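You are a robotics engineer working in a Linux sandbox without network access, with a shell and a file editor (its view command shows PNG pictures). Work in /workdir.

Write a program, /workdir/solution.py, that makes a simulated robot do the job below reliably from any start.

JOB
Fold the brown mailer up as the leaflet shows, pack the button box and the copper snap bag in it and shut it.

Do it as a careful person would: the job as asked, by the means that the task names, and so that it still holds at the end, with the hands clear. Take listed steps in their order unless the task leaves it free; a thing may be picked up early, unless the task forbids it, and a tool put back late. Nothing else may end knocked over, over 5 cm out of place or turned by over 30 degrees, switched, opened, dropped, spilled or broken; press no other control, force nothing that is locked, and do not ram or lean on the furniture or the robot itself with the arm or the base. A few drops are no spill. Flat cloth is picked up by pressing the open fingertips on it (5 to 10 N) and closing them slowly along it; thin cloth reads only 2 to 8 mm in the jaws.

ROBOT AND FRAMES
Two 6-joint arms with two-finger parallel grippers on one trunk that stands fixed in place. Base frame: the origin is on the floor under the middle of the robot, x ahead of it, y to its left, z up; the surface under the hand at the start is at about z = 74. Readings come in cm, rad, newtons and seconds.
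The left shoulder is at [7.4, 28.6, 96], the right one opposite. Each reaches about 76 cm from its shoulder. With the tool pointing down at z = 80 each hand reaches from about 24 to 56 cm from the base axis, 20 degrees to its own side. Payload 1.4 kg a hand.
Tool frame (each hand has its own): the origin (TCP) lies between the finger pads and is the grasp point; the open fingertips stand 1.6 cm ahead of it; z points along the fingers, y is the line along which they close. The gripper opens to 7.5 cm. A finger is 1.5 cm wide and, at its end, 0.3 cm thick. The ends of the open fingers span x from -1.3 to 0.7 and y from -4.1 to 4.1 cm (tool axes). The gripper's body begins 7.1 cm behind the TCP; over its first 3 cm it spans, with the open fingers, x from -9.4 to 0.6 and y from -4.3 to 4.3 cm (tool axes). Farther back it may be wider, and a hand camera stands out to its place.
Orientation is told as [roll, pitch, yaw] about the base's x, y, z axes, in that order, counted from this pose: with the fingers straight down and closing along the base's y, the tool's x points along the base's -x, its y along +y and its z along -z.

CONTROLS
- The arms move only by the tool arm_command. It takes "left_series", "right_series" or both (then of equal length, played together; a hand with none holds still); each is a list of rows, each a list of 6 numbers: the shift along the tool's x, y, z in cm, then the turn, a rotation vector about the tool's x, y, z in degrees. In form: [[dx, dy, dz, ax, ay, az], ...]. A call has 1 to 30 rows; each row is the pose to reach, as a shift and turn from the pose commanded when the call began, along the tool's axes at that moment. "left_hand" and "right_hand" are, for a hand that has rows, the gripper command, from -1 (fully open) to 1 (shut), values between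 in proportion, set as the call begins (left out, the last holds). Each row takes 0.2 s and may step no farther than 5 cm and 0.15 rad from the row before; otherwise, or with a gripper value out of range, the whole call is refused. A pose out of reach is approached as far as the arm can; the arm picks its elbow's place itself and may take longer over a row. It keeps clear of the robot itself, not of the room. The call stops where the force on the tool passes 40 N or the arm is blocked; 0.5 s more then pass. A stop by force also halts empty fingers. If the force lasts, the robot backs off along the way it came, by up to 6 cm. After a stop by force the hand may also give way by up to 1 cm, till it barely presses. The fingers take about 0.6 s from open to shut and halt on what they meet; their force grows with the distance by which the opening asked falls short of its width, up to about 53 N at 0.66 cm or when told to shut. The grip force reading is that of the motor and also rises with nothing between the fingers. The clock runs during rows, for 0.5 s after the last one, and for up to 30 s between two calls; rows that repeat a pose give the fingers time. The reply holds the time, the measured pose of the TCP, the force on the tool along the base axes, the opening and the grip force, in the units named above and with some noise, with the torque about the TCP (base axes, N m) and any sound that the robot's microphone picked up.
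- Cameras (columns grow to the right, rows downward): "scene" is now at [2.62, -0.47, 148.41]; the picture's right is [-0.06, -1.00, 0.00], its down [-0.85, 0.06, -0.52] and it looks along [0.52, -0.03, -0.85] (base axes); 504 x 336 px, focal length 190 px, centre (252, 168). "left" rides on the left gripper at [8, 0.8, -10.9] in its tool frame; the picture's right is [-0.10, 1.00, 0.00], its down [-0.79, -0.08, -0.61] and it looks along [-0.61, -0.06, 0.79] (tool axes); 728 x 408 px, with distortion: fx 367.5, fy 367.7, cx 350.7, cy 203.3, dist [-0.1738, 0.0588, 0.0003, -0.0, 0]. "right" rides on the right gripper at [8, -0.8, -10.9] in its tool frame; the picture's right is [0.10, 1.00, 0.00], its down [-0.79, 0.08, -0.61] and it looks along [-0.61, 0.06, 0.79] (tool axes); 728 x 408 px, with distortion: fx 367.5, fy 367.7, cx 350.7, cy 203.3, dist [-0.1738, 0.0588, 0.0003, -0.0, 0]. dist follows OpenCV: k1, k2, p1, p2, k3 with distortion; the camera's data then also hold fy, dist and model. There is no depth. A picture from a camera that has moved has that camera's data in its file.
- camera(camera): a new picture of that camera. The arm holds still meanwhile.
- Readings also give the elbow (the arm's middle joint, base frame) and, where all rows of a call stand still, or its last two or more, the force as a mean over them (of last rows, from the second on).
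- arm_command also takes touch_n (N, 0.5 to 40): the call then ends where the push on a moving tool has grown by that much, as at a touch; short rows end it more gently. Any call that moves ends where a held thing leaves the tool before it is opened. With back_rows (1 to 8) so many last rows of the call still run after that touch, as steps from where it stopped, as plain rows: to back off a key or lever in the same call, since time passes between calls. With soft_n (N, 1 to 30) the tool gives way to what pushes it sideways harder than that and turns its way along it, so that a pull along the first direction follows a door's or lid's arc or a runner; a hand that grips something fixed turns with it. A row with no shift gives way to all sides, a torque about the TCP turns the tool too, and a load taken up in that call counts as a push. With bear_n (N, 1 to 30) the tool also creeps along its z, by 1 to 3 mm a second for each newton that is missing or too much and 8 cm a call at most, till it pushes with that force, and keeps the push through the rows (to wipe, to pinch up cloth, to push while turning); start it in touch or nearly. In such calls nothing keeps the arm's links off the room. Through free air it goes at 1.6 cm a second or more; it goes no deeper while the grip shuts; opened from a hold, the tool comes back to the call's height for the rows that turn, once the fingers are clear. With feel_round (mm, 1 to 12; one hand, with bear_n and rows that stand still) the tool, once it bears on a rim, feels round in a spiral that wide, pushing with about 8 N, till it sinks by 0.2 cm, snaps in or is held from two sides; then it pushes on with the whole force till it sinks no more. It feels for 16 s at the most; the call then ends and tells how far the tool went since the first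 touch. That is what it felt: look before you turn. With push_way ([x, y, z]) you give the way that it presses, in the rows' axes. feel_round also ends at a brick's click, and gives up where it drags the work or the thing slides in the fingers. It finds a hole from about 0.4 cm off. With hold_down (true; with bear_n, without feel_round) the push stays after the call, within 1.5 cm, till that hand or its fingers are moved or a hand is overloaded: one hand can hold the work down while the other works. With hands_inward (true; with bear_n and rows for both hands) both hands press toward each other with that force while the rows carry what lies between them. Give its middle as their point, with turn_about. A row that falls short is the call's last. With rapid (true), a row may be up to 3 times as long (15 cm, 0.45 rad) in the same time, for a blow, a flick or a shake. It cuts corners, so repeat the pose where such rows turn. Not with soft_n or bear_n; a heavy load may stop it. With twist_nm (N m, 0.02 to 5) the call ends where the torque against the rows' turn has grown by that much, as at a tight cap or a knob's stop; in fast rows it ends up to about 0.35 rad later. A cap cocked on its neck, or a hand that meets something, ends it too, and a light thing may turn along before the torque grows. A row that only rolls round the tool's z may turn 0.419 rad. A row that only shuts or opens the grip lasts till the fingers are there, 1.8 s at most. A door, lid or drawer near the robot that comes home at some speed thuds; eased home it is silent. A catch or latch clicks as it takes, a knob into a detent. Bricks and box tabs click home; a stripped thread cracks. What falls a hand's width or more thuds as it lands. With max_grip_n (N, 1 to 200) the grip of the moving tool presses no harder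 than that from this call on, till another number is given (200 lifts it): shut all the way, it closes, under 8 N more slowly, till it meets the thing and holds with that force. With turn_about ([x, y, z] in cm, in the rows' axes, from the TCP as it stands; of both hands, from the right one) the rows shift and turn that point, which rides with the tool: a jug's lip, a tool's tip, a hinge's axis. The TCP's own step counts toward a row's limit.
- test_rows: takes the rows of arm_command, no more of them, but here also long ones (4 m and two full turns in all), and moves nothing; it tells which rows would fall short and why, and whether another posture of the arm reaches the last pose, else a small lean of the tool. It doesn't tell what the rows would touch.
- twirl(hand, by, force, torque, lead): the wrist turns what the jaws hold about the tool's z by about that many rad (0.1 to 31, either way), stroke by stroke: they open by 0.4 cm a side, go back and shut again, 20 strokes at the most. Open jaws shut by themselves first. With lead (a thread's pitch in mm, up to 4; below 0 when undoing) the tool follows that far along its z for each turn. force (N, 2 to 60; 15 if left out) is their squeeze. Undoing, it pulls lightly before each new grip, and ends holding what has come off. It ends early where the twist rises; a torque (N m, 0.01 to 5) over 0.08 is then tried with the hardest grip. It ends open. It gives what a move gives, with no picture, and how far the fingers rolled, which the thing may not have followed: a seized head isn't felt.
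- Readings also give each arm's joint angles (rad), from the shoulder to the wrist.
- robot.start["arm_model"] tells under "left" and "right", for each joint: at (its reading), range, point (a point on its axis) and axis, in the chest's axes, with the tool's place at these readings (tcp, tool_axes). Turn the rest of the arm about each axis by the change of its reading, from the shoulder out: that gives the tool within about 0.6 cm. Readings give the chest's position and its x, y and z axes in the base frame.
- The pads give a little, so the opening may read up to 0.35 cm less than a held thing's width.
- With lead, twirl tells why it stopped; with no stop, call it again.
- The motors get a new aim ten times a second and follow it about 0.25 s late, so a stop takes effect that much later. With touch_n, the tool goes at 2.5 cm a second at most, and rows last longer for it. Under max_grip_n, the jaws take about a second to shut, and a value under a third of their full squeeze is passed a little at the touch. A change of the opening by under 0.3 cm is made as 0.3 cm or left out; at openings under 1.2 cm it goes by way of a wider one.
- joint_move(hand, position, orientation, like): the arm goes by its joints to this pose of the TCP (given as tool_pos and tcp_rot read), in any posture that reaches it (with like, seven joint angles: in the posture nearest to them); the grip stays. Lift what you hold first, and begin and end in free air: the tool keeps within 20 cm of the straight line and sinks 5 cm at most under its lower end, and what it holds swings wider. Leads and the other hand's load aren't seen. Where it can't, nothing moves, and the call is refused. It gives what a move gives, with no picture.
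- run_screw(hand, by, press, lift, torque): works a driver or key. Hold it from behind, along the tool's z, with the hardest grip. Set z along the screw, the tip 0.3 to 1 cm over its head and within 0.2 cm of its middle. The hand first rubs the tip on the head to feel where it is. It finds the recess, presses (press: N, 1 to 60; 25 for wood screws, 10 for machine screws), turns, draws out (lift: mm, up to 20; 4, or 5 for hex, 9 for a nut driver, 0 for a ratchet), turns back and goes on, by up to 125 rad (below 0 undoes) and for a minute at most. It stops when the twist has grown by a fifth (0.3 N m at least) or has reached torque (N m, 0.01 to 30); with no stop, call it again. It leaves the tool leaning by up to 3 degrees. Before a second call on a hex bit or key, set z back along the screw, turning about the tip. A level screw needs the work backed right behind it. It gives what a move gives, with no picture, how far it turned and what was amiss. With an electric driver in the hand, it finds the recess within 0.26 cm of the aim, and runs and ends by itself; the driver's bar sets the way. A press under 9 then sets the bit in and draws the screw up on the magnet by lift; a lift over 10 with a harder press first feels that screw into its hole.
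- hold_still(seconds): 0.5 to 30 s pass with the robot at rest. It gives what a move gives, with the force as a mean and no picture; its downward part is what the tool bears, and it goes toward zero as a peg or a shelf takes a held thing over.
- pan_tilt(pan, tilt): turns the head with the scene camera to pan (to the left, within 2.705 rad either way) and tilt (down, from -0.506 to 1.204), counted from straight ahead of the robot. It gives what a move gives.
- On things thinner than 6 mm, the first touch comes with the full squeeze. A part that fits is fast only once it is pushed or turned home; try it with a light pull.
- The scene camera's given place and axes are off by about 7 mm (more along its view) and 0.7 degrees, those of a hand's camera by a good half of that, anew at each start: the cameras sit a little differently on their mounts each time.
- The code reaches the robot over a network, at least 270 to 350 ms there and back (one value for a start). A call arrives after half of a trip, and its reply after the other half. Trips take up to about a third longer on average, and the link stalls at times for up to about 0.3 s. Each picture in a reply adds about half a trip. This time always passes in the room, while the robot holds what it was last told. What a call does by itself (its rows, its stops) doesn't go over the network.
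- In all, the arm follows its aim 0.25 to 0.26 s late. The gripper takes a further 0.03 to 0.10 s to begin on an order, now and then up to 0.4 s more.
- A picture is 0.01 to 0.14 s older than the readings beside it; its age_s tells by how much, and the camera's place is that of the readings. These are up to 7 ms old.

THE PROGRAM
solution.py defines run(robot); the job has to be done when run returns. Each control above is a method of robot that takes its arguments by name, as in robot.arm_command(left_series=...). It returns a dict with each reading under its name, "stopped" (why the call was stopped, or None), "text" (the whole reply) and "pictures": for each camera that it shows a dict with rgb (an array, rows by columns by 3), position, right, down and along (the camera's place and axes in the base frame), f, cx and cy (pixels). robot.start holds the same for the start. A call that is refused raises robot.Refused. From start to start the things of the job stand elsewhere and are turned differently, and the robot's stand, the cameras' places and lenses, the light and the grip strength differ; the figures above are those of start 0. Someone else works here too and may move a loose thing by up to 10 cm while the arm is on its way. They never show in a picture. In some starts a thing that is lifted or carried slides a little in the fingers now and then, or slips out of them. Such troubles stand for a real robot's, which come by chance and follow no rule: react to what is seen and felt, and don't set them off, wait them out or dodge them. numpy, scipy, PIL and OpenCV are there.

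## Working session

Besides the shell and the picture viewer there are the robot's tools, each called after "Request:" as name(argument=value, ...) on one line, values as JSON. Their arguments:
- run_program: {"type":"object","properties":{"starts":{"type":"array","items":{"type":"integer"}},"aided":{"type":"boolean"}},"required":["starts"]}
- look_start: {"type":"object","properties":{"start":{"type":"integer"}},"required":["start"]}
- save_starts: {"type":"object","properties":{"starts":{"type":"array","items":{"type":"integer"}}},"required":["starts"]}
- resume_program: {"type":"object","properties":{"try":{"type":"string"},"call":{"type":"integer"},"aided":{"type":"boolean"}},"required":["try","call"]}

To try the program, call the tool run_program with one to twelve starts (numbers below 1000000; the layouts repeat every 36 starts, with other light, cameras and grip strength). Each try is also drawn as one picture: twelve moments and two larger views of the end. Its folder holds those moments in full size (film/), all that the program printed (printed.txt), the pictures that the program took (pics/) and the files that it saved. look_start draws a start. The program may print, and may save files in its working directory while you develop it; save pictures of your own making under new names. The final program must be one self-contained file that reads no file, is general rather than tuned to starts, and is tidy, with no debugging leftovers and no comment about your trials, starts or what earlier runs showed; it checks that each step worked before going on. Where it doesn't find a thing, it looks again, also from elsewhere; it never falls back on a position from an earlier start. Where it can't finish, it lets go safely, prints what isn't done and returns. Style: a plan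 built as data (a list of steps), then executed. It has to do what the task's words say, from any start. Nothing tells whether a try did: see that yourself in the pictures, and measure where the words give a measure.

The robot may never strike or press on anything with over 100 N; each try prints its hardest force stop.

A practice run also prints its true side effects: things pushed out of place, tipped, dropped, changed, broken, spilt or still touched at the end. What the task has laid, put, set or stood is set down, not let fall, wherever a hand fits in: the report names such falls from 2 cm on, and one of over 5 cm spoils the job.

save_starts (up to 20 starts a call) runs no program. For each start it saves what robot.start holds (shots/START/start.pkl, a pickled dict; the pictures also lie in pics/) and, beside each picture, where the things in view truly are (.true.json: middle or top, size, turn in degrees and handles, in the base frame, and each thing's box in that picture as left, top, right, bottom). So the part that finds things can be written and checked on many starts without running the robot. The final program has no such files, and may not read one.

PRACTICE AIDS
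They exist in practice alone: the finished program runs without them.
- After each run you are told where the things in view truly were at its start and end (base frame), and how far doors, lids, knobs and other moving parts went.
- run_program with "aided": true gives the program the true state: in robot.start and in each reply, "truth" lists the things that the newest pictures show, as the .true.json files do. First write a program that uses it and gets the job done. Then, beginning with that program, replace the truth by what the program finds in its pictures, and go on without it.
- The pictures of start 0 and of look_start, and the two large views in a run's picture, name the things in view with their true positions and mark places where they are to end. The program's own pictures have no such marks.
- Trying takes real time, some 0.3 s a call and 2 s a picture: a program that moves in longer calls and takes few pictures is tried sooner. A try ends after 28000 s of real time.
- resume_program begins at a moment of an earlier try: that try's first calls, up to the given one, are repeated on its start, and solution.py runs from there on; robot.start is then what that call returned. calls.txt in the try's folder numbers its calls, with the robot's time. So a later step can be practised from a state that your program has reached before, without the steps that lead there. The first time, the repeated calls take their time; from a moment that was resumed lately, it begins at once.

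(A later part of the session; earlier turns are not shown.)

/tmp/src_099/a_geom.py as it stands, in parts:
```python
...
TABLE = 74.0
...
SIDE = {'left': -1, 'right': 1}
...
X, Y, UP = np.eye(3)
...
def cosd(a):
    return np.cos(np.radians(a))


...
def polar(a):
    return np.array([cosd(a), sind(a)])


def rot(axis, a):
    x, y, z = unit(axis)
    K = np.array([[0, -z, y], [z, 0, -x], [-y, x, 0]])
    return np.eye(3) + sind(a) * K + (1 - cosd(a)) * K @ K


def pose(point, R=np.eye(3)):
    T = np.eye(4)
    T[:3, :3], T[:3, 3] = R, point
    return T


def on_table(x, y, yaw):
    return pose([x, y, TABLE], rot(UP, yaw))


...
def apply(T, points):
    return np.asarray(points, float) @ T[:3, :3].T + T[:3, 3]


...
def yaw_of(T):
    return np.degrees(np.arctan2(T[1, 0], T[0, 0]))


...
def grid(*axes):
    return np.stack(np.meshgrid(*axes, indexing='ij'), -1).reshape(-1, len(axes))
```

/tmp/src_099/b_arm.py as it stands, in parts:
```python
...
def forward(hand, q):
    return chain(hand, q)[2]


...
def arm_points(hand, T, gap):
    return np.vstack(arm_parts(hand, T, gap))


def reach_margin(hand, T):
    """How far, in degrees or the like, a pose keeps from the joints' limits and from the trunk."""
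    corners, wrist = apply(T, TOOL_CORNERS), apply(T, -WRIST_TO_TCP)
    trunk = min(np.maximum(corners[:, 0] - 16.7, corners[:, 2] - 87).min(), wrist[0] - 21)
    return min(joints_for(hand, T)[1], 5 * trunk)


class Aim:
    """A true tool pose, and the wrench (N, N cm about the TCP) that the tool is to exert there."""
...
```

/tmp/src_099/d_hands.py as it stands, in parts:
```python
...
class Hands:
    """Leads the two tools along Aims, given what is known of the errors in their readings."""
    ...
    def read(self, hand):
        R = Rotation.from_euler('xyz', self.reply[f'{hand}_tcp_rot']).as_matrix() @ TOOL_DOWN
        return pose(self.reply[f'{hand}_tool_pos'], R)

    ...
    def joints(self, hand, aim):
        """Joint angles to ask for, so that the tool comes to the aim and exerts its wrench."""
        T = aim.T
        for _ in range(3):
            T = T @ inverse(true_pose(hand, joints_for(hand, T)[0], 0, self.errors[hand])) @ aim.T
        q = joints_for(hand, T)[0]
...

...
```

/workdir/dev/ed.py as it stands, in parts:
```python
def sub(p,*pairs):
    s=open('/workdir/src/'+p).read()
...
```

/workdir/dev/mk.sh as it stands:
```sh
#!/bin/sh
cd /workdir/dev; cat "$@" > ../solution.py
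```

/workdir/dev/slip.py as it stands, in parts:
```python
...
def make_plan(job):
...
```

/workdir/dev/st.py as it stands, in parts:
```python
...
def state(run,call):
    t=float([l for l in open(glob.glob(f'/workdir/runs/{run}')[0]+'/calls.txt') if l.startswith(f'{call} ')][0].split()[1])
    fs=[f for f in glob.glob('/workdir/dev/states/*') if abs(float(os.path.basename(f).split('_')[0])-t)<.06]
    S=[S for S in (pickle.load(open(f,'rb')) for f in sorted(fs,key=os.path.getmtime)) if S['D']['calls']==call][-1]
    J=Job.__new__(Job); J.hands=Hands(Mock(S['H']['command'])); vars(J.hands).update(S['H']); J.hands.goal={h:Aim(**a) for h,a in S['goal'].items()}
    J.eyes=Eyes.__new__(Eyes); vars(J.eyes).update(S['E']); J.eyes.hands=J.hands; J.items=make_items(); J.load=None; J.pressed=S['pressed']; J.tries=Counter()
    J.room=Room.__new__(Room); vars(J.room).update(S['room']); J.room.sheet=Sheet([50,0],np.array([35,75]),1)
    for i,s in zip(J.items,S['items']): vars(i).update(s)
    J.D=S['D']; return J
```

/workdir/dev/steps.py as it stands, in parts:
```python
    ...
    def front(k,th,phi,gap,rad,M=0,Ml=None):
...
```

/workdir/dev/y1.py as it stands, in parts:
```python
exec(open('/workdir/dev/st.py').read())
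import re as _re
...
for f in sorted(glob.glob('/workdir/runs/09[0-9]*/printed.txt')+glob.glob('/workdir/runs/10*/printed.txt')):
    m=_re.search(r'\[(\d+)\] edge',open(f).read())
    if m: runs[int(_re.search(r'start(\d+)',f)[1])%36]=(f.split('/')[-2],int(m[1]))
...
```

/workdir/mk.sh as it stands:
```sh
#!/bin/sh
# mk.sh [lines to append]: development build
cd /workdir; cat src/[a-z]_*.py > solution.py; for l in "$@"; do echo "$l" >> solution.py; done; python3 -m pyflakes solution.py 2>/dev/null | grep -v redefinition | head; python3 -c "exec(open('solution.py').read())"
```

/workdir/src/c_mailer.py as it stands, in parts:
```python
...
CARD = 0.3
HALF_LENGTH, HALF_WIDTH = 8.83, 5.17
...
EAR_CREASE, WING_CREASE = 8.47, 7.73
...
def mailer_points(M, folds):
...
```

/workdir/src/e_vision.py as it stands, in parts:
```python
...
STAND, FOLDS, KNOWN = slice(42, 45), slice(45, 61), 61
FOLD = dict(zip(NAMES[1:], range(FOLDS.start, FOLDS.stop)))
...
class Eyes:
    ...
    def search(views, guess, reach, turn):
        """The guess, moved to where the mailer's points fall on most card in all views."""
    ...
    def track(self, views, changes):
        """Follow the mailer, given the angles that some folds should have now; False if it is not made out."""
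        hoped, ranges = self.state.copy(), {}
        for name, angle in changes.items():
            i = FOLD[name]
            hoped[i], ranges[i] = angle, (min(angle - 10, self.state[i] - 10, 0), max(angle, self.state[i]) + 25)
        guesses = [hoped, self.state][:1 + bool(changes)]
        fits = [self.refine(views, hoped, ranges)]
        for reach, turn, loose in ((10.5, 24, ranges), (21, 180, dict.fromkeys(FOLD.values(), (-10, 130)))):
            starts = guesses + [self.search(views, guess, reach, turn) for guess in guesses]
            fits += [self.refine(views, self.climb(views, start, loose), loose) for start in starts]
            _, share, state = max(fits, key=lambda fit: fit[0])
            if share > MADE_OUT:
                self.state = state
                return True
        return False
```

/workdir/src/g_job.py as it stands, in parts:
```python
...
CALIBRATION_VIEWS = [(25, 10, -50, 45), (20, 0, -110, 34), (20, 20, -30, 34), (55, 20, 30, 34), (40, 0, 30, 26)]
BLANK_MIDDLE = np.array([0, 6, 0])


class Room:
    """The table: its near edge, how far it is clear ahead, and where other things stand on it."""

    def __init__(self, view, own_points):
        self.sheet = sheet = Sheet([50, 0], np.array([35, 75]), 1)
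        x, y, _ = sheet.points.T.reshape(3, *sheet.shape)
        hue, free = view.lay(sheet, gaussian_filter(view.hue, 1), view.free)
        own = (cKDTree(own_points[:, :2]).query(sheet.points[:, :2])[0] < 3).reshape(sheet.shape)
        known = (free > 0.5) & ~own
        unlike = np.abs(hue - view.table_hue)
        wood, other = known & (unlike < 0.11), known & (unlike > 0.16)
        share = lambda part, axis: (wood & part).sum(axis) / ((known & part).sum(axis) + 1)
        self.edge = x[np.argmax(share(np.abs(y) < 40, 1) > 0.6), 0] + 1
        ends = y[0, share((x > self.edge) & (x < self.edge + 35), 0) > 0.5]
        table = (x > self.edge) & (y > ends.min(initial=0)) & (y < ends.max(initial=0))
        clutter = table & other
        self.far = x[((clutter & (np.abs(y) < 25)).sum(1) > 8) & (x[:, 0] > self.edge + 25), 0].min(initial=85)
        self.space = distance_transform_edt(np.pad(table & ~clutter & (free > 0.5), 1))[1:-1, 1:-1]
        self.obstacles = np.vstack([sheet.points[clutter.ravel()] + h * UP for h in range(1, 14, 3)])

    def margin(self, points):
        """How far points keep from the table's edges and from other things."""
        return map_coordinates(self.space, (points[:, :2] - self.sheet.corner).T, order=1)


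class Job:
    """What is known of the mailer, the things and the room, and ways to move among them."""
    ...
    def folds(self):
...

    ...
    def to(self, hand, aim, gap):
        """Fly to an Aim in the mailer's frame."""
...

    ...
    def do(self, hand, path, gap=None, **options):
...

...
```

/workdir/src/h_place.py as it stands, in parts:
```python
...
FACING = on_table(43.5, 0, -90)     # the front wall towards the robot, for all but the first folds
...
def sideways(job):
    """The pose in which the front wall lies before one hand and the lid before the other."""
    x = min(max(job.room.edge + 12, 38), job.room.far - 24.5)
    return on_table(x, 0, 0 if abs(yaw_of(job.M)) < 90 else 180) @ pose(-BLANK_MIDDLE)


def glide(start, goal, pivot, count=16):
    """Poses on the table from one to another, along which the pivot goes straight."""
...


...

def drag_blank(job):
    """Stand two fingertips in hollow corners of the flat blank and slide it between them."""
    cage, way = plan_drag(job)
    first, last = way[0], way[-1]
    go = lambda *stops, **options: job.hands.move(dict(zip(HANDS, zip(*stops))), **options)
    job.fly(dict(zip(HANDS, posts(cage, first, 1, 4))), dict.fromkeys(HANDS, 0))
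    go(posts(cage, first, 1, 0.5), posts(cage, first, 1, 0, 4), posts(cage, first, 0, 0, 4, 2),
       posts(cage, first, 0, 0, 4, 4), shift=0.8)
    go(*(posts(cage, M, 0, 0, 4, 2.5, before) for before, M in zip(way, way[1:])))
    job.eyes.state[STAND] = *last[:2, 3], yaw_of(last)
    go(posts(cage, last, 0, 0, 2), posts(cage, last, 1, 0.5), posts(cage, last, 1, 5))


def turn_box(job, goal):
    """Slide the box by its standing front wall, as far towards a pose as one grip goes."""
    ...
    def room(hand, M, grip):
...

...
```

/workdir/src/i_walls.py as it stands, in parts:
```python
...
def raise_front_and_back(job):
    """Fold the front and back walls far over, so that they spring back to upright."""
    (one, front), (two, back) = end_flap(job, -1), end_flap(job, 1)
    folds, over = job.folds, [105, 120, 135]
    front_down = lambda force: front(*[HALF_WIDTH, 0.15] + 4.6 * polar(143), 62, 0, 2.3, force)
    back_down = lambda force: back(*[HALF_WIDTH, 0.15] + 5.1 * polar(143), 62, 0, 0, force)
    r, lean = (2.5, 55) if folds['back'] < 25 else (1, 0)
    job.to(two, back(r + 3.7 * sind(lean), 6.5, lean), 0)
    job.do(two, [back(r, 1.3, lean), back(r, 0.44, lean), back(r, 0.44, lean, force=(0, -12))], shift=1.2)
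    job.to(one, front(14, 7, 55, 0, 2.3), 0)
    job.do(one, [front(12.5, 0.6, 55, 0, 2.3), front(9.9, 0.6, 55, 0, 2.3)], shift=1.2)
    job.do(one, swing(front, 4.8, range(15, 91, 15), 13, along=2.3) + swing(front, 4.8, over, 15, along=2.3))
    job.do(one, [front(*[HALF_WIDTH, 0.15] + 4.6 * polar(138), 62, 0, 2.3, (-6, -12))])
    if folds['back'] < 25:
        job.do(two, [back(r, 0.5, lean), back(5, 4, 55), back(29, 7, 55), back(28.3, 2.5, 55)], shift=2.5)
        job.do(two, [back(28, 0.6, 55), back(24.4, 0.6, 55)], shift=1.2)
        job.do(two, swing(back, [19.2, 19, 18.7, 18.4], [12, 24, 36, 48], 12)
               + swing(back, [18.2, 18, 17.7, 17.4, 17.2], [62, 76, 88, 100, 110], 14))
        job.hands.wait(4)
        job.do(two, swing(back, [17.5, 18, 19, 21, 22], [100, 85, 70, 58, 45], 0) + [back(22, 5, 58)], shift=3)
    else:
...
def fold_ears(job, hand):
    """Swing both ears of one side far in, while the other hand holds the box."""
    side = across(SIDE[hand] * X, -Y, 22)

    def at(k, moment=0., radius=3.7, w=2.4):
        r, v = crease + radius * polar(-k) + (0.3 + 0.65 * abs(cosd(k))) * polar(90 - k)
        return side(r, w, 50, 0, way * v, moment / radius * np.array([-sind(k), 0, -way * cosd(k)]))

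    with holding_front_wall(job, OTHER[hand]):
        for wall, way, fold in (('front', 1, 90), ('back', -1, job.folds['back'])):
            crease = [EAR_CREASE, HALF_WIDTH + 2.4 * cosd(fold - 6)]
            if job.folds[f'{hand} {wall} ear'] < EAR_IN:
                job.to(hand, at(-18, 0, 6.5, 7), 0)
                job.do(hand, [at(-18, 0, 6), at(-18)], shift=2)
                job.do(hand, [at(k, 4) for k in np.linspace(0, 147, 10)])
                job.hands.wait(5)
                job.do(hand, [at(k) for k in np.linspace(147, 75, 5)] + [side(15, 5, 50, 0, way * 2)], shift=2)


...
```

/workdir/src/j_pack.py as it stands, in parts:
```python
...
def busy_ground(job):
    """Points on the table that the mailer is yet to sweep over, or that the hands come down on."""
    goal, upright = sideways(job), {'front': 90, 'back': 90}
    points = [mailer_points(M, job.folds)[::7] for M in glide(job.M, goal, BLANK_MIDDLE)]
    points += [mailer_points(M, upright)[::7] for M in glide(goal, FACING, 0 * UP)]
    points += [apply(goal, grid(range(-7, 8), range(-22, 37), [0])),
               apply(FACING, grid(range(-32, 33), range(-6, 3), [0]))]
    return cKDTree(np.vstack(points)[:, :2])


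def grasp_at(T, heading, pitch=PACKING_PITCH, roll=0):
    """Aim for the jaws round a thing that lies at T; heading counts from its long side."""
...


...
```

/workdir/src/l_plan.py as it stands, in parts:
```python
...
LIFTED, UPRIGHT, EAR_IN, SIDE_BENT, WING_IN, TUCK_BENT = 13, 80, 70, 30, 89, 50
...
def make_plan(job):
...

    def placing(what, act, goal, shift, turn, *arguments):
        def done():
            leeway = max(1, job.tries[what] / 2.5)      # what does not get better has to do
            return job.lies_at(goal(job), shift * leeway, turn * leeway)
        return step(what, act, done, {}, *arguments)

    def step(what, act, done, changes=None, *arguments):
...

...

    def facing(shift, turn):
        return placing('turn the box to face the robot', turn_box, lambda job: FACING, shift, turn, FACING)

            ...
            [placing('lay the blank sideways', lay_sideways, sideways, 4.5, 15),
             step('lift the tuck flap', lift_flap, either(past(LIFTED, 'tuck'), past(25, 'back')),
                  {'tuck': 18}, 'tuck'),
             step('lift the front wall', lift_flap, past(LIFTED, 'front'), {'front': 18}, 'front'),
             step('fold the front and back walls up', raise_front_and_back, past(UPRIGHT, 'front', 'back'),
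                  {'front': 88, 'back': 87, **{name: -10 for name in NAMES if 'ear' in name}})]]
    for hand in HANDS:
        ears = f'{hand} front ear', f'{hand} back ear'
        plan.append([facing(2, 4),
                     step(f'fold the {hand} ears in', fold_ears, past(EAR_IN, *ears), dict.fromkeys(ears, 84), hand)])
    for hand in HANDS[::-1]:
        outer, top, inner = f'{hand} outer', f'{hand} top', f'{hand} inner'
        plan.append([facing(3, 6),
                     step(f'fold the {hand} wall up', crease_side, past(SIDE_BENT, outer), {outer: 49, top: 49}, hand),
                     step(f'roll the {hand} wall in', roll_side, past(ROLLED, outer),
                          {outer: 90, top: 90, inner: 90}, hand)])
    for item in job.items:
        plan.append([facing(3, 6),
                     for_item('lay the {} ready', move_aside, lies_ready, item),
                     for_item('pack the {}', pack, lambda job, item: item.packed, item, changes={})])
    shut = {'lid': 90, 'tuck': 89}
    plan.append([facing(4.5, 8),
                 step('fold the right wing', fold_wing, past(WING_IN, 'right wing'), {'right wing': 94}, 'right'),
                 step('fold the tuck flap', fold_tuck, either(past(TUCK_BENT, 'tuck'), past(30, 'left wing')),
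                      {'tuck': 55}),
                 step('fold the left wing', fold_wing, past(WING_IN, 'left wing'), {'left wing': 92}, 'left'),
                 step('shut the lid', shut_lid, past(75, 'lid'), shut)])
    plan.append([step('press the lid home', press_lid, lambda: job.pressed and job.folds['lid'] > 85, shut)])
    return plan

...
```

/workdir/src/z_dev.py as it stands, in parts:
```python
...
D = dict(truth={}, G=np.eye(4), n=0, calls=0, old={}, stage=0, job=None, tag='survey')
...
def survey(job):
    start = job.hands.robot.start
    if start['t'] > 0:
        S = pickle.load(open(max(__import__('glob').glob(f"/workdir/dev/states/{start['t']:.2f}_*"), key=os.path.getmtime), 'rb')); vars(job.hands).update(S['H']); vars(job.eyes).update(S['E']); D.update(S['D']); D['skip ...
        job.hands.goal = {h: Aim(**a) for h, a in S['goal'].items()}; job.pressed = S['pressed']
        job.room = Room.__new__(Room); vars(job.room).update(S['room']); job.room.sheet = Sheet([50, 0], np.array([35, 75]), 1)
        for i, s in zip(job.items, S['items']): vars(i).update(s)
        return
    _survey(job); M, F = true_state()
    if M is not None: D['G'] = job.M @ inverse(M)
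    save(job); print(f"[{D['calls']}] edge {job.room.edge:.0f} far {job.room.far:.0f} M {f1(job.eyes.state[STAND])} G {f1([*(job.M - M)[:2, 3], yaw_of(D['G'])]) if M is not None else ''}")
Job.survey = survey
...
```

```bash
cd /workdir && cat > dev/y2.py <<'EOF'
# clearance of every step from the room's obstacles, on the states of a recorded run
exec(open('/workdir/dev/st.py').read())
import re as _re
for run_ in sys.argv[1:]:
    first=int(_re.search(r'\[(\d+)\] edge',open(f'/workdir/runs/{run_}/printed.txt').read())[1])
    lines=[(int(m[1]),m[2]) for m in _re.finditer(r'\[(\d+)\] ([^:]*):',open(f'/workdir/runs/{run_}/steps.txt').read())]
    calls=[first]+[c for c,_ in lines]; out=[]
    for c,(_,name) in zip(calls,lines):
        if any(k in name for k in ('pack','move','re:')) or 'lay b' in name and 'blank' not in name: continue
        try: J=state(run_,c)
        except Exception: continue
        steps=[s for st in make_plan(J) for s in st if s.what.replace('the ','')[:22]==name]
        if not steps or 'ready' in steps[0].what: continue
        try: steps[0].act()
        except Trouble as e: print(e)
        O=J.room.obstacles; O=O[O[:,2]<TABLE+11]; tree=cKDTree(O); best=(99,)
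        for h,path in J.hands.robot.trace:
            for T in path[::-2]:
                P=arm_points(h,T,2); d,k=tree.query(P); i=d.argmin()
                if d[i]<best[0]: best=(d[i],h,O[k[i]].round())
        if best[0]<7: out.append(f'{name}: {best[0]:.1f} {best[1][0]} {best[2]}')
    print(run_,*out,sep='\n   ')
EOF
export OMP_NUM_THREADS=1; python3 dev/y2.py 102_start163 102_start162 099_start76 > /tmp/a.txt & python3 dev/y2.py 102_start164 100_start83 099_start52 098_start48 > /tmp/b.txt; wait; cat /tmp/a.txt /tmp/b.txt
```

```text
102_start163
   lay blank sideways: 5.9 l [62. 16. 84.]
   fold front and back wa: 0.5 r [ 45. -43.  84.]
   fold front and back wa: 0.2 r [ 38. -43.  84.]
   fold front and back wa: 0.2 r [ 43. -45.  84.]
   fold front and back wa: 0.2 r [ 37. -42.  84.]
   fold front and back wa: 0.2 r [ 35. -43.  84.]
   fold front and back wa: 1.7 r [ 47. -43.  84.]
   turn box to face robot: 5.6 l [62.  9. 84.]
   fold left ears in: 4.7 l [62. 21. 84.]
   fold left ears in: 4.6 l [62. 21. 84.]
   fold right wall up: 0.6 r [ 38. -43.  84.]
   roll right wall in: 1.8 r [ 35. -41.  81.]
   fold left wing: 2.5 l [62. 24. 84.]
102_start162
   fold front and back wa: 2.7 r [ 40. -41.  84.]
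   fold right wall up: 0.5 r [ 40. -41.  84.]
   roll right wall in: 3.3 r [ 40. -41.  84.]
099_start76
   lay blank sideways: 5.4 l [60. 29. 84.]
   fold front and back wa: 1.3 r [ 48. -42.  84.]
   fold left ears in: 3.6 l [61. 26. 84.]
   fold right wall up: 0.7 r [ 38. -41.  84.]
   roll right wall in: 1.7 r [ 36. -41.  84.]
   fold left wing: 2.6 l [61. 24. 84.]
102_start164
   fold front and back wa: 3.7 r [ 58. -43.  84.]
   fold right wall up: 1.3 r [ 46. -42.  84.]
100_start83
   fold front and back wa: 5.7 r [ 41. -42.  84.]
   fold right wall up: 2.0 r [ 41. -42.  84.]
   roll right wall in: 4.4 r [ 39. -43.  84.]
099_start52
   lay blank sideways: 3.9 r [ 61. -20.  84.]
   lay blank sideways: 6.9 l [59. 10. 84.]
   turn box to face robot: 5.8 r [61. -7. 84.]
   fold left ears in: 6.1 l [59. 10. 81.]
   fold right ears in: 3.4 r [ 61. -25.  84.]
   fold right wall up: 4.9 r [ 42. -47.  84.]
   roll right wall in: 6.9 l [59. 10. 84.]
   fold right wing: 1.3 r [ 61. -25.  84.]
098_start48
   fold front and back wa: 0.3 r [ 50. -42.  84.]
   fold right wall up: 1.3 r [ 39. -41.  84.]
   roll right wall in: 5.4 r [ 39. -41.  84.]
   fold right wing: 6.0 r [ 42. -40.  84.]
```

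```bash
cd /workdir && cat > dev/y3.py <<'EOF'
# reach margin of every step with the box shifted
exec(open('/workdir/dev/st.py').read())
import re as _re
run_=sys.argv[1]
first=int(_re.search(r'\[(\d+)\] edge',open(f'/workdir/runs/{run_}/printed.txt').read())[1])
lines=[(int(m[1]),m[2]) for m in _re.finditer(r'\[(\d+)\] ([^:]*):',open(f'/workdir/runs/{run_}/steps.txt').read())]
calls=[first]+[c for c,_ in lines]; seen=set()
Job.fly=lambda s,aims,gaps=None: (s.hands.goal.update(aims), REC.extend(aims.items()))
_mv=Hands.move
def mv(s,paths,*a,**k):
    for h,p in paths.items(): REC.extend((h,Aim(forward(h,s.joints(h,x)))) for x in p); REC.extend((h,x) for x in p)
    return True
Hands.move=mv; Job.height=lambda s,h:7
for c,(_,name) in zip(calls,lines):
    if any(k in name for k in ('move','lay','turn','lift','front and')) or name in seen: continue
    seen.add(name); out=[]
    for x,y in ((43.5,0),(41.5,0),(43.5,3),(41.5,3),(43.5,4),(43.5,6),(41.5,6),(43.5,-4)):
        J=state(run_,c); J.eyes.state[STAND]=x,y,-90; REC=[]
        if 'pack' in name:
            item=[i for i in J.items if i.name.split()[0] in name][0]; hand=item.hand
            def at(u, v, height, raised=0.):
                return J.M @ grasp_at(pose([u, v, CARD + 0.2 + height], rot(Y, -3 * SIDE[hand]) @ rot(X, raised) @ rot(UP, 90)), 0)
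            u, beside = item.berth, 18 * SIDE[hand]
            REC=[(hand,a) for a in (at(beside,-1,4,6),at(beside,-1,8.5,6),at(u,-1,8.5,6),at(u,.9,0),at(u,-2.5,10,6))]
        else: [s for st in make_plan(J) for s in st if s.what.replace('the ','')[:22]==name][0].act()
        m=min((reach_margin(h,a.T),h) for h,a in REC); out.append(f'{m[0]:4.0f}{m[1][0]}')
    print(f'{name:24s}',*out)
EOF
python3 dev/y3.py 102_start162
```

```text
fold left ears in          19l    9l   19l    9l   19l   19l    9l   19l
fold right ears in         19r    9r   19r    9r   19r   19r    9r   19r
fold right wall up         14l   14l   12l   11l    8l    2l    1l   17l
roll right wall in          4r   -1r    1r   -4r    1r    0r   -5r   10r
fold left wall up          13r   14r   16r   16r   16r   18r   19r    8r
roll left wall in           7l    2l   11l    7l   13l   14l   14l    4l
pack button box            39r   29r   39r   29r   39r   39r   29r   37r
pack copper snap bag       39l   29l   37l   29l   37l   35l   29l   39l
fold right wing            15r   12r   12l   11l    8l    1l    0l   15r
fold tuck flap             18l   18l   11l   11l    8l    1l    0l   18l
fold left wing             16l   13l   16l   13l   16l   16l   13l   18l
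shut lid                   25r   29r   21r   28r   17r    9r   21r   26r
press lid home             37r   40r   35r   38r   34r   31r   35r   39r
```

```bash
cd /workdir && cp -r src /tmp/src_102 && cat dev/ed.py && grep -n "FACING" src/*.py dev/*.py | cut -c1-150; cat dev/w26.py
```

```text
def sub(p,*pairs):
    s=open('/workdir/src/'+p).read()
    for a,b in zip(pairs[::2],pairs[1::2]):
        assert s.count(a)==1,(p,a,s.count(a)); s=s.replace(a,b)
    open('/workdir/src/'+p,'w').write(s)
def between(p,a,b,new):
    s=open('/workdir/src/'+p).read(); i=s.index(a); j=s.index(b,i) if b else len(s)
    open('/workdir/src/'+p,'w').write(s[:i]+new+s[j:])
src/h_place.py:5:FACING = on_table(43.5, 0, -90)     # the front wall towards the robot, for all but the first folds
src/j_pack.py:12:    points += [mailer_points(M, upright)[::7] for M in glide(goal, FACING, 0 * UP)]
src/j_pack.py:14:               apply(FACING, grid(range(-32, 33), range(-6, 3), [0]))]
src/l_plan.py:32:        return placing('turn the box to face the robot', turn_box, lambda job: FACING, shift, turn, FACING)
dev/dry.py:29:    go(lay_sideways); go(lift_flap,'tuck',tuck=20); go(lift_flap,'front',front=20); go(raise_front_and_back,front=86,back=86); go(turn_b
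dev/v9.py:19:            pts=apply(inverse(FACING),dense(arm_parts(hand,FACING@A.T,gap)[:5]))
dev/w1.py:5:        if lies_at(J,FACING,3,8): break
dev/w1.py:6:        t=time.time(); J.hands.robot.trace=[]; turn_box(J,FACING); s=J.slack; J.fly(LOOKOUT); print('  ',J.hands.robot.trace[0][0],s,J.sla
dev/w2.py:5:  poses=glide(start,FACING,0*UP,10); print([round(yaw_of(M)) for M in poses])
dev/w23.py:12:        poses=glide(on_table(x,y,-90+t),FACING,0*UP); o=[]
# replay looks exactly from the state they began with
exec(open('/workdir/dev/w11.py').read().split("if __name__")[0])
Q=[];ALL=[]
_r=Eyes.refine
def refine(self,*a):
    r=_r(self,*a); FITS.append(r); return r
Eyes.refine=refine
for run in sys.argv[1].split(','):
    for k,fs in eval('list(enumerate(looks(run)))[%s]'%(sys.argv[2] if len(sys.argv)>2 else ':')):
        X3=[load(f) for f in fs]; d,E,_=X3[2]; V=[x[2] for x in X3]; FITS=[]
        ok=E.track(V,d['changes']); q=max(FITS,key=lambda f:f[0])[1]
        if not d['truth']: print(run[4:],k,d['tag'][:20],ok,f'{q:.2f}'); continue
        o,w=errs(E.state,truth(d),5); Q.append(q); ALL.append(o)
        if w or (abs(o)>[.5,.5,1.6]).any() or q<.68: print(run[4:],k,d['tag'][:20],ok,f1(o),w,f'q {q:.2f}',[round(f[0]) for f in FITS])
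ALL=np.array(ALL); print(len(Q),np.percentile(Q,[0,2,10,50,90]),np.median(abs(ALL),0),np.percentile(abs(ALL),90,0))
```

```bash
cd /workdir && python3 - <<'EOF'
exec(open('dev/ed.py').read())
sub('g_job.py',
'''    """The table: its near edge, how far it is clear ahead, and where other things stand on it."""''',
'''    """The table: its near edge, how far it is clear ahead, the middle of its clear width, and other things on it."""''',
'''        self.space = distance''',
'''        left, right = ((s * y)[clutter & (x < 55) & (s * y > 30)].min(initial=ELBOW_ROOM) for s in (1, -1))
        self.middle = np.clip(left - right, -5, 5)
        self.space = distance''',
'''BLANK_MIDDLE = np.array([0, 6, 0])
''','''BLANK_MIDDLE = np.array([0, 6, 0])
ELBOW_ROOM = 47     # how far from the mailer's middle the wrists come down
''')
sub('h_place.py',
'''FACING = on_table(43.5, 0, -90)     # the front wall towards the robot, for all but the first folds
''','',
'''    return on_table(x, 0, 0 if abs(yaw_of(job.M)) < 90 else 180) @ pose(-BLANK_MIDDLE)
''','''    return on_table(x, job.room.middle, 0 if abs(yaw_of(job.M)) < 90 else 180) @ pose(-BLANK_MIDDLE)


def facing(job):
    """The pose for all but the first folds, with the front wall towards the robot."""
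    return on_table(43.5, 0.6 * job.room.middle, -90)
''',
'''        drag_blank(job)''','''        drag_blank(job)


def turn_to_face(job):
    turn_box(job, facing(job))''')
sub('j_pack.py',
'''    goal, upright = sideways(job), {'front': 90, 'back': 90}
    points = [mailer_points(M, job.folds)[::7] for M in glide(job.M, goal, BLANK_MIDDLE)]
    points += [mailer_points(M, upright)[::7] for M in glide(goal, FACING, 0 * UP)]
    points += [apply(goal, grid(range(-7, 8), range(-22, 37), [0])),
               apply(FACING, grid(range(-32, 33), range(-6, 3), [0]))]''',
'''    first, second, upright = sideways(job), facing(job), {'front': 90, 'back': 90}
    points = [mailer_points(M, job.folds)[::7] for M in glide(job.M, first, BLANK_MIDDLE)]
    points += [mailer_points(M, upright)[::7] for M in glide(first, second, 0 * UP)]
    points += [apply(first, grid(range(-7, 8), range(-22, 37), [0])),
               apply(second, grid(range(-32, 33), range(-6, 3), [0]))]''')
sub('l_plan.py',
'''    def placing(what, act, goal, shift, turn, *arguments):''','''    def placing(what, act, goal, shift, turn):''',
'''        return step(what, act, done, {}, *arguments)''','''        return step(what, act, done, {})''',
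'''    def facing(shift, turn):
        return placing('turn the box to face the robot', turn_box, lambda job: FACING, shift, turn, FACING)''',
'''    def turning(shift, turn):
        return placing('turn the box to face the robot', turn_to_face, facing, shift, turn)''',
'[facing(2, 4),','[turning(2, 4),','[facing(4.5, 8),','[turning(4.5, 8),')
s=open('src/l_plan.py').read().replace('[facing(3, 6),','[turning(3, 6),'); open('src/l_plan.py','w').write(s)
sub('i_walls.py',
'''    front_down = lambda force: front(*[HALF_WIDTH, 0.15] + 4.6 * polar(143), 62, 0, 2.3, force)
''','''    stiff = 1 if folds['front'] < UPRIGHT else 0.5      # a crease that has been folded before gives more easily
    front_down = lambda force, k=143: front(*[HALF_WIDTH, 0.15] + 4.6 * polar(k), 62, 0, 2.3, stiff * np.array(force))
''',
'''    job.do(one, [front(*[HALF_WIDTH, 0.15] + 4.6 * polar(138), 62, 0, 2.3, (-6, -12))])''',
'''    job.do(one, [front_down((-6, -12), 138)])''',
'''            crease = [EAR_CREASE, HALF_WIDTH + 2.4 * cosd(fold - 6)]
            if job.folds[f'{hand} {wall} ear'] < EAR_IN:
                job.to(hand, at(-18, 0, 6.5, 7), 0)
                job.do(hand, [at(-18, 0, 6), at(-18)], shift=2)
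                job.do(hand, [at(k, 4) for k in np.linspace(0, 147, 10)])
''','''            crease, angle = [EAR_CREASE, HALF_WIDTH + 2.4 * cosd(fold - 6)], job.folds[f'{hand} {wall} ear']
            if angle < EAR_IN:
                start = min(-18, angle - 12)
                job.to(hand, at(start, 0, 6.5, 7), 0)
                job.do(hand, [at(start, 0, 6), at(start)], shift=2)
                job.do(hand, [at(k, 4) for k in np.linspace(start + 18, 147, 10)])
''')
sub('e_vision.py',
'''            i = FOLD[name]
            hoped[i], ranges[i] = angle, (min(angle - 10, self.state[i] - 10, 0), max(angle, self.state[i]) + 25)''',
'''            i, least = FOLD[name], -58 if 'ear' in name else -10
            hoped[i], ranges[i] = angle, (least, max(angle, self.state[i]) + 25)''')
sub('z_dev.py',"print(f\"[{D['calls']}] edge {job.room.edge:.0f} far {job.room.far:.0f} M","print(f\"[{D['calls']}] edge {job.room.edge:.0f} far {job.room.far:.0f} mid {job.room.middle:.0f} M")
EOF
sed -i 's/J.room.sheet=Sheet/J.room.middle=getattr(J.room,"middle",0); J.room.sheet=Sheet/' dev/st.py
export OMP_NUM_THREADS=1; (python3 dev/w26.py 102_start163 0:14 > /tmp/a.txt 2>&1 &) ; python3 dev/w26.py 102_start161,102_start159,102_start171,102_start176,100_start80,100_start96 2:12; sleep 5; cat /tmp/a.txt
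```

```text
start80 7 turn the box to face True -0.0,0.1,0.6 {'tu': 6} q 0.81 [980, 1520, 1219]
start96 4 lift the tuck flap True 0.0,-0.0,-0.3 {'tu': -10} q 0.90 [2499, 2507, 2507, 2507, 2507]
start96 5 lift the front wall True 0.1,-0.0,-0.3 {'tu': -11} q 0.90 [2511, 2509, 2509, 2509, 2509]
start96 6 lift the front wall True 0.1,-0.1,-0.1 {'tu': -10} q 0.89 [2509, 2509, 2510, 2509, 2510]
start96 7 fold the front and b True 0.1,0.0,-0.4 {'tu': -5} q 0.92 [1574, 1566, 1574, 1566, 1551]
60 [0.75 0.77 0.81 0.89 0.91] [0.06 0.08 0.23] [0.14 0.17 0.61]
start163 10 lay the blank sidewa True 0.1,0.0,0.2 {'Rfrea': 28} q 0.84 [2045, 2047, 2047]
start163 12 turn the box to face True 0.1,-0.1,0.0 {'Rfrea': 18} q 0.86 [1736, 1734, 1353]
start163 13 turn the box to face True 0.0,-0.2,-0.2 {'Rfrea': 16} q 0.84 [1805, 1796, 1608]
14 [0.84 0.84 0.85 0.87 0.89] [0.03 0.05 0.19] [0.09 0.08 0.5 ]
```

```bash
cd /workdir && python3 - <<'EOF'
exec(open('dev/ed.py').read())
sub('z_dev.py',"job.room = Room.__new__(Room); vars","job.room = Room.__new__(Room); job.room.middle = 0; vars")
EOF
./mk.sh "USE_TRUTH = 'x'" "STOP_STAGE = 4"
```

```text
(no output)
```

Request:
resume_program(try="102_start163", call=191, aided=true)

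```text
start 163: the program ran to its end; ended at 693 s after 94 calls; force stops 0; side effects: none; picture: runs/103_start163/film.png
truly, at the start (base frame, cm): brown mailer middle [40.4, 11.5, 74.1], turned 138.0 degrees; button box middle [49.1, -15.8, 74.9], turned -52.0 degrees; brown mailer inside top [40.1, 11.2, 74.3], turned 138.0 degrees; copper snap bag middle [24.9, 51.3, 74.9], turned -169.0 degrees; knurled mast rod middle [26.5, -46.0, 81.0], turned -90.0 degrees; teal thread cone middle [36.5, -44.2, 79.6], turned 120.0 degrees; plain mast rod middle [26.5, -51.5, 81.0], turned -90.0 degrees; orange thread cone middle [36.5, -53.5, 79.6], turned -20.0 degrees; purple thread cone middle [46.0, -44.2, 79.6], turned 50.0 degrees; peg block middle [26.5, -51.0, 75.2], turned -90.0 degrees; brown mailer right front ear middle [37.8, 24.7, 74.1], turned to -0.0 degrees (shut 90.0, open 0.0); black thumb nut middle [26.5, -56.5, 76.1], turned -90.0 degrees; yellow thread cone middle [46.0, -53.5, 79.6], turned -90.0 degrees; brown mailer right inner wall middle [26.6, 24.0, 74.1], turned to -0.0 degrees (shut 90.0, open 0.0); brown mailer right wall top middle [29.1, 21.8, 74.1], turned to -0.0 degrees (shut 90.0, open 0.0); brown mailer right outer wall middle [31.6, 19.5, 74.1], turned to -0.0 degrees (shut 90.0, open 0.0)
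truly, at the end (base frame, cm): brown mailer middle [43.4, 0.3, 74.1], turned -89.0 degrees; button box middle [55.9, -17.6, 74.9], turned 14.0 degrees; brown mailer inside top [43.8, 0.3, 74.3], turned -89.0 degrees; copper snap bag middle [24.9, 51.3, 74.9], turned -169.0 degrees; brown mailer right lid wing middle [49.5, -9.5, 85.2], turned to 1.1 degrees (shut 90.0, open 0.0); brown mailer left lid wing middle [49.2, 10.3, 85.2], turned to 1.4 degrees (shut 90.0, open 0.0); brown mailer tuck flap middle [49.2, 0.4, 92.8], turned to 17.9 degrees (shut 90.0, open 0.0); brown mailer left front ear middle [40.3, 9.0, 77.1], turned to 82.5 degrees (shut 90.0, open 0.0); brown mailer right front ear middle [40.6, -8.4, 77.1], turned to 84.6 degrees (shut 90.0, open 0.0); brown mailer right inner wall middle [43.7, -18.3, 74.2], turned to -0.1 degrees (shut 90.0, open 0.0); brown mailer right wall top middle [43.6, -15.0, 74.2], turned to 0.1 degrees (shut 90.0, open 0.0); brown mailer left inner wall middle [43.1, 18.9, 74.2], turned to 0.0 degrees (shut 90.0, open 0.0); brown mailer left wall top middle [43.1, 15.6, 74.2], turned to 0.1 degrees (shut 90.0, open 0.0); brown mailer right back ear middle [46.7, -8.6, 77.2], turned to 78.7 degrees (shut 90.0, open 0.0); brown mailer left back ear middle [46.4, 9.3, 77.2], turned to 77.8 degrees (shut 90.0, open 0.0); brown mailer right outer wall middle [43.6, -11.6, 74.2], turned to 0.4 degrees (shut 90.0, open 0.0)
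truly, parts that move: brown mailer right front ear turns from 90 (shut) to 0 (open) degrees: -0 at the start, -78.8 to 145.3 on the way, 84.6 at the end; brown mailer right inner wall turns from 90 (shut) to 0 (open) degrees: -0 at the start, -0.1 to -0 on the way, -0.1 at the end; brown mailer right wall top turns from 90 (shut) to 0 (open) degrees: -0 at the start, -0.1 to 0.1 on the way, 0.1 at the end; brown mailer right outer wall turns from 90 (shut) to 0 (open) degrees: -0 at the start, -0 to 0.9 on the way, 0.4 at the end; brown mailer tuck flap turns from 90 (shut) to 0 (open) degrees: -0 at the start, -0 to 23.6 on the way, 17.9 at the end; brown mailer left lid wing turns from 90 (shut) to 0 (open) degrees: 0 at the start, -7.3 to 1.9 on the way, 1.4 at the end; brown mailer lid turns from 90 (shut) to 0 (open) degrees: -0 at the start, -12.5 to 9.5 on the way, 0.2 at the end; brown mailer right back ear turns from 90 (shut) to 0 (open) degrees: 0 at the start, -26.8 to 134.8 on the way, 78.7 at the end
last: [285] fold right ears in: 85 79 off 0.2,-0.2,-0.1   t=693
```

```bash
cd /workdir && ./mk.sh "USE_TRUTH = 'x'"
```

```text
(no output)
```

Request:
run_program(starts=[180,183,184,191,192,198,199,200,208,209,210,213], aided=true)

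```text
start 180: the program ran to its end; ended at 1160 s after 494 calls; force stops 0; side effects: none; picture: runs/104_start180/film.png
truly, at the start (base frame, cm): brown mailer middle [50.9, -8.9, 74.1], turned 96.0 degrees; button box middle [39.8, -39.4, 74.9], turned 35.0 degrees; brown mailer inside top [50.5, -9.0, 74.3], turned 96.0 degrees; copper snap bag middle [42.7, 19.9, 74.9], turned -64.0 degrees; brown mailer tuck flap middle [27.1, -11.5, 74.1], turned to -0.0 degrees (shut 90.0, open 0.0); brown mailer left lid wing middle [35.8, -20.6, 74.1], turned to 0.0 degrees (shut 90.0, open 0.0); brown mailer lid middle [34.7, -10.7, 74.1], turned to -0.0 degrees (shut 90.0, open 0.0); brown mailer left back ear middle [44.0, -20.5, 74.1], turned to 0.0 degrees (shut 90.0, open 0.0); brown mailer back wall middle [42.7, -9.8, 74.1], turned to -0.0 degrees (shut 90.0, open 0.0); brown mailer right lid wing middle [33.6, -0.8, 74.1], turned to 0.0 degrees (shut 90.0, open 0.0); brown mailer right back ear middle [41.7, 0.9, 74.1], turned to 0.0 degrees (shut 90.0, open 0.0); brown mailer left outer wall middle [52.2, -20.7, 74.1], turned to -0.0 degrees (shut 90.0, open 0.0); brown mailer left wall top middle [52.5, -24.1, 74.1], turned to -0.0 degrees (shut 90.0, open 0.0); brown mailer left inner wall middle [52.9, -27.4, 74.1], turned to -0.0 degrees (shut 90.0, open 0.0); brown mailer right outer wall middle [49.6, 2.9, 74.1], turned to -0.0 degrees (shut 90.0, open 0.0); brown mailer right wall top middle [49.2, 6.3, 74.1], turned to -0.0 degrees (shut 90.0, open 0.0)
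truly, at the end (base frame, cm): brown mailer middle [40.5, 0.5, 74.1], turned -92.0 degrees; brown mailer right wall top middle [40.3, -8.0, 80.3], turned to 87.4 degrees (shut 90.0, open 0.0); brown mailer left wall top middle [40.8, 9.0, 80.2], turned to 93.1 degrees (shut 90.0, open 0.0); brown mailer left front ear middle [37.8, 9.1, 77.1], turned to 89.4 degrees (shut 90.0, open 0.0); brown mailer right front ear middle [37.3, -7.9, 77.1], turned to 89.4 degrees (shut 90.0, open 0.0); brown mailer right outer wall middle [40.2, -8.4, 77.2], turned to 89.5 degrees (shut 90.0, open 0.0); brown mailer left outer wall middle [40.8, 9.3, 77.2], turned to 89.6 degrees (shut 90.0, open 0.0); brown mailer right inner wall middle [40.3, -7.6, 77.3], turned to 91.9 degrees (shut 90.0, open 0.0); brown mailer left inner wall middle [40.8, 8.6, 77.2], turned to 86.2 degrees (shut 90.0, open 0.0); brown mailer left lid wing middle [40.9, 7.9, 77.8], turned to 97.8 degrees (shut 90.0, open 0.0); brown mailer right lid wing middle [40.4, -6.9, 77.8], turned to 97.1 degrees (shut 90.0, open 0.0); brown mailer front wall middle [35.3, 0.7, 77.2], turned to 89.2 degrees (shut 90.0, open 0.0); brown mailer tuck flap middle [35.6, 0.6, 77.1], turned to 88.1 degrees (shut 90.0, open 0.0); brown mailer lid middle [40.5, 0.5, 80.0], turned to 91.5 degrees (shut 90.0, open 0.0); brown mailer back wall middle [45.6, 0.3, 77.2], turned to 91.2 degrees (shut 90.0, open 0.0)
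truly, parts that move: brown mailer tuck flap turns from 90 (shut) to 0 (open) degrees: -0 at the start, -0 to 115.9 on the way, 88.1 at the end; brown mailer left lid wing turns from 90 (shut) to 0 (open) degrees: 0 at the start, -1.5 to 167.5 on the way, 97.8 at the end; brown mailer lid turns from 90 (shut) to 0 (open) degrees: -0 at the start, -8.8 to 91.5 on the way, 91.5 at the end; brown mailer left back ear turns from 90 (shut) to 0 (open) degrees: 0 at the start, -23.9 to 141.4 on the way, 89.4 at the end; brown mailer back wall turns from 90 (shut) to 0 (open) degrees: -0 at the start, -0.2 to 146.4 on the way, 91.2 at the end; brown mailer right lid wing turns from 90 (shut) to 0 (open) degrees: 0 at the start, 0 to 165.7 on the way, 97.1 at the end; brown mailer right back ear turns from 90 (shut) to 0 (open) degrees: 0 at the start, -23.9 to 143.7 on the way, 89.4 at the end; brown mailer left outer wall turns from 90 (shut) to 0 (open) degrees: -0 at the start, -3.3 to 90.4 on the way, 89.6 at the end
[25] edge 33 far 73 mid 0 M 51.3,-9.2,96.2 G 0.4,-0.3,0.2
The mailer is folded, packed and shut.
last: [494] press lid home: 92 88 off -0.0,0.0,0.2 {'tu': -16}  t=1160

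start 183: the program ran to its end; ended at 970 s after 410 calls; force stops 0; side effects: none; picture: runs/104_start183/film.png
truly, at the start (base frame, cm): brown mailer middle [30.9, 4.5, 74.1], turned -61.0 degrees; button box middle [43.1, -25.6, 74.9], turned 154.0 degrees; brown mailer inside top [31.3, 4.7, 74.3], turned -61.0 degrees; copper snap bag middle [36.8, 31.6, 74.9], turned 73.0 degrees; brown mailer right front ear middle [29.2, -8.8, 74.1], turned to -0.0 degrees (shut 90.0, open 0.0); brown mailer right outer wall middle [36.8, -5.9, 74.1], turned to -0.0 degrees (shut 90.0, open 0.0); brown mailer right wall top middle [38.4, -8.8, 74.1], turned to -0.0 degrees (shut 90.0, open 0.0); brown mailer right inner wall middle [40.0, -11.7, 74.1], turned to -0.0 degrees (shut 90.0, open 0.0); brown mailer front wall middle [23.8, 0.5, 74.1], turned to 0.0 degrees (shut 90.0, open 0.0); brown mailer right back ear middle [43.2, -0.9, 74.1], turned to 0.0 degrees (shut 90.0, open 0.0); brown mailer left back ear middle [32.7, 17.8, 74.1], turned to 0.0 degrees (shut 90.0, open 0.0); brown mailer left outer wall middle [25.1, 14.9, 74.1], turned to -0.0 degrees (shut 90.0, open 0.0); brown mailer left wall top middle [23.4, 17.8, 74.1], turned to -0.0 degrees (shut 90.0, open 0.0); brown mailer back wall middle [38.1, 8.5, 74.1], turned to -0.0 degrees (shut 90.0, open 0.0); brown mailer left inner wall middle [21.8, 20.7, 74.1], turned to -0.0 degrees (shut 90.0, open 0.0); brown mailer left lid wing middle [40.2, 21.1, 74.1], turned to 0.0 degrees (shut 90.0, open 0.0)
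truly, at the end (base frame, cm): brown mailer middle [45.1, 0.1, 74.1], turned -93.0 degrees; brown mailer right wall top middle [44.6, -8.4, 80.3], turned to 85.5 degrees (shut 90.0, open 0.0); brown mailer right front ear middle [41.7, -8.2, 77.1], turned to 89.4 degrees (shut 90.0, open 0.0); brown mailer left front ear middle [42.7, 8.8, 77.1], turned to 89.4 degrees (shut 90.0, open 0.0); brown mailer left wall top middle [45.7, 8.6, 80.3], turned to 86.7 degrees (shut 90.0, open 0.0); brown mailer right outer wall middle [44.6, -8.7, 77.2], turned to 89.6 degrees (shut 90.0, open 0.0); brown mailer right inner wall middle [44.7, -8.0, 77.3], turned to 93.8 degrees (shut 90.0, open 0.0); brown mailer right lid wing middle [44.8, -7.3, 77.8], turned to 95.8 degrees (shut 90.0, open 0.0); brown mailer left outer wall middle [45.7, 9.0, 77.2], turned to 89.6 degrees (shut 90.0, open 0.0); brown mailer left inner wall middle [45.6, 8.3, 77.3], turned to 92.6 degrees (shut 90.0, open 0.0); brown mailer left lid wing middle [45.7, 7.4, 77.8], turned to 100.4 degrees (shut 90.0, open 0.0); brown mailer front wall middle [40.0, 0.5, 77.2], turned to 89.2 degrees (shut 90.0, open 0.0); brown mailer tuck flap middle [40.3, 0.4, 77.1], turned to 88.1 degrees (shut 90.0, open 0.0); brown mailer lid middle [45.2, 0.1, 80.0], turned to 91.5 degrees (shut 90.0, open 0.0); brown mailer back wall middle [50.2, -0.2, 77.2], turned to 91.2 degrees (shut 90.0, open 0.0); teal thread cone middle [36.5, -49.2, 79.6], turned 120.0 degrees
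truly, parts that move: brown mailer right front ear turns from 90 (shut) to 0 (open) degrees: -0 at the start, -29.7 to 145.5 on the way, 89.4 at the end; brown mailer right outer wall turns from 90 (shut) to 0 (open) degrees: -0 at the start, -0 to 90.4 on the way, 89.6 at the end; brown mailer right wall top turns from 90 (shut) to 0 (open) degrees: -0 at the start, -0 to 99.6 on the way, 85.5 at the end; brown mailer right inner wall turns from 90 (shut) to 0 (open) degrees: -0 at the start, -0 to 119.4 on the way, 93.8 at the end; brown mailer front wall turns from 90 (shut) to 0 (open) degrees: 0 at the start, 0 to 149 on the way, 89.2 at the end; brown mailer right back ear turns from 90 (shut) to 0 (open) degrees: 0 at the start, -23.9 to 140.6 on the way, 89.4 at the end; brown mailer left back ear turns from 90 (shut) to 0 (open) degrees: 0 at the start, -23.9 to 148.1 on the way, 89.4 at the end; brown mailer left outer wall turns from 90 (shut) to 0 (open) degrees: -0 at the start, -0 to 90.4 on the way, 89.6 at the end
[25] edge 20 far 63 mid 0 M 30.1,4.3,-60.7 G -0.8,-0.2,0.3
The mailer is folded, packed and shut.
last: [410] press lid home: 92 88 off -0.1,0.0,-0.6 {'tu': -11, 'Rin': -4}  t=970

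start 184: the program ran to its end; ended at 926 s after 398 calls; force stops 0; side effects: none; picture: runs/104_start184/film.png
truly, at the start (base frame, cm): brown mailer middle [39.3, 11.1, 74.1], turned -168.0 degrees; button box middle [30.1, -25.0, 74.9], turned 180.0 degrees; brown mailer inside top [39.3, 10.7, 74.3], turned -168.0 degrees; copper snap bag middle [29.2, 34.1, 74.9], turned 160.0 degrees; brown mailer front wall middle [37.5, 19.1, 74.1], turned to 0.0 degrees (shut 90.0, open 0.0); brown mailer right front ear middle [27.0, 16.6, 74.1], turned to -0.0 degrees (shut 90.0, open 0.0); brown mailer right outer wall middle [27.6, 8.5, 74.1], turned to -0.0 degrees (shut 90.0, open 0.0); brown mailer left front ear middle [48.0, 21.3, 74.1], turned to -0.0 degrees (shut 90.0, open 0.0); brown mailer right lid wing middle [33.1, -6.9, 74.1], turned to 0.0 degrees (shut 90.0, open 0.0); brown mailer right wall top middle [24.3, 7.8, 74.1], turned to -0.0 degrees (shut 90.0, open 0.0); brown mailer right back ear middle [30.5, 0.9, 74.1], turned to 0.0 degrees (shut 90.0, open 0.0); brown mailer right inner wall middle [21.1, 7.1, 74.1], turned to -0.0 degrees (shut 90.0, open 0.0); brown mailer left outer wall middle [50.9, 13.6, 74.1], turned to -0.0 degrees (shut 90.0, open 0.0); brown mailer back wall middle [41.0, 3.1, 74.1], turned to -0.0 degrees (shut 90.0, open 0.0); brown mailer lid middle [42.8, -4.8, 74.1], turned to -0.0 degrees (shut 90.0, open 0.0); brown mailer left wall top middle [54.2, 14.4, 74.1], turned to -0.0 degrees (shut 90.0, open 0.0)
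truly, at the end (base frame, cm): brown mailer middle [41.1, 1.3, 74.1], turned -92.0 degrees; brown mailer left wall top middle [41.4, 9.8, 80.3], turned to 84.1 degrees (shut 90.0, open 0.0); brown mailer left front ear middle [38.5, 9.9, 77.1], turned to 89.4 degrees (shut 90.0, open 0.0); brown mailer right wall top middle [40.8, -7.2, 80.3], turned to 83.9 degrees (shut 90.0, open 0.0); brown mailer left outer wall middle [41.5, 10.1, 77.2], turned to 89.6 degrees (shut 90.0, open 0.0); brown mailer left inner wall middle [41.4, 9.4, 77.4], turned to 95.2 degrees (shut 90.0, open 0.0); brown mailer left lid wing middle [41.5, 8.8, 77.8], turned to 95.3 degrees (shut 90.0, open 0.0); brown mailer right outer wall middle [40.8, -7.6, 77.2], turned to 89.6 degrees (shut 90.0, open 0.0); brown mailer right inner wall middle [40.8, -6.9, 77.4], turned to 95.3 degrees (shut 90.0, open 0.0); brown mailer right lid wing middle [41.0, -6.2, 77.8], turned to 95.4 degrees (shut 90.0, open 0.0); brown mailer front wall middle [35.9, 1.5, 77.2], turned to 89.2 degrees (shut 90.0, open 0.0); brown mailer tuck flap middle [36.2, 1.5, 77.1], turned to 88.1 degrees (shut 90.0, open 0.0); brown mailer lid middle [41.1, 1.3, 80.0], turned to 91.5 degrees (shut 90.0, open 0.0); brown mailer back wall middle [46.2, 1.1, 77.2], turned to 91.2 degrees (shut 90.0, open 0.0); teal thread cone middle [36.5, -44.2, 79.6], turned 120.0 degrees; knurled mast rod middle [26.5, -46.0, 81.0], turned -90.0 degrees
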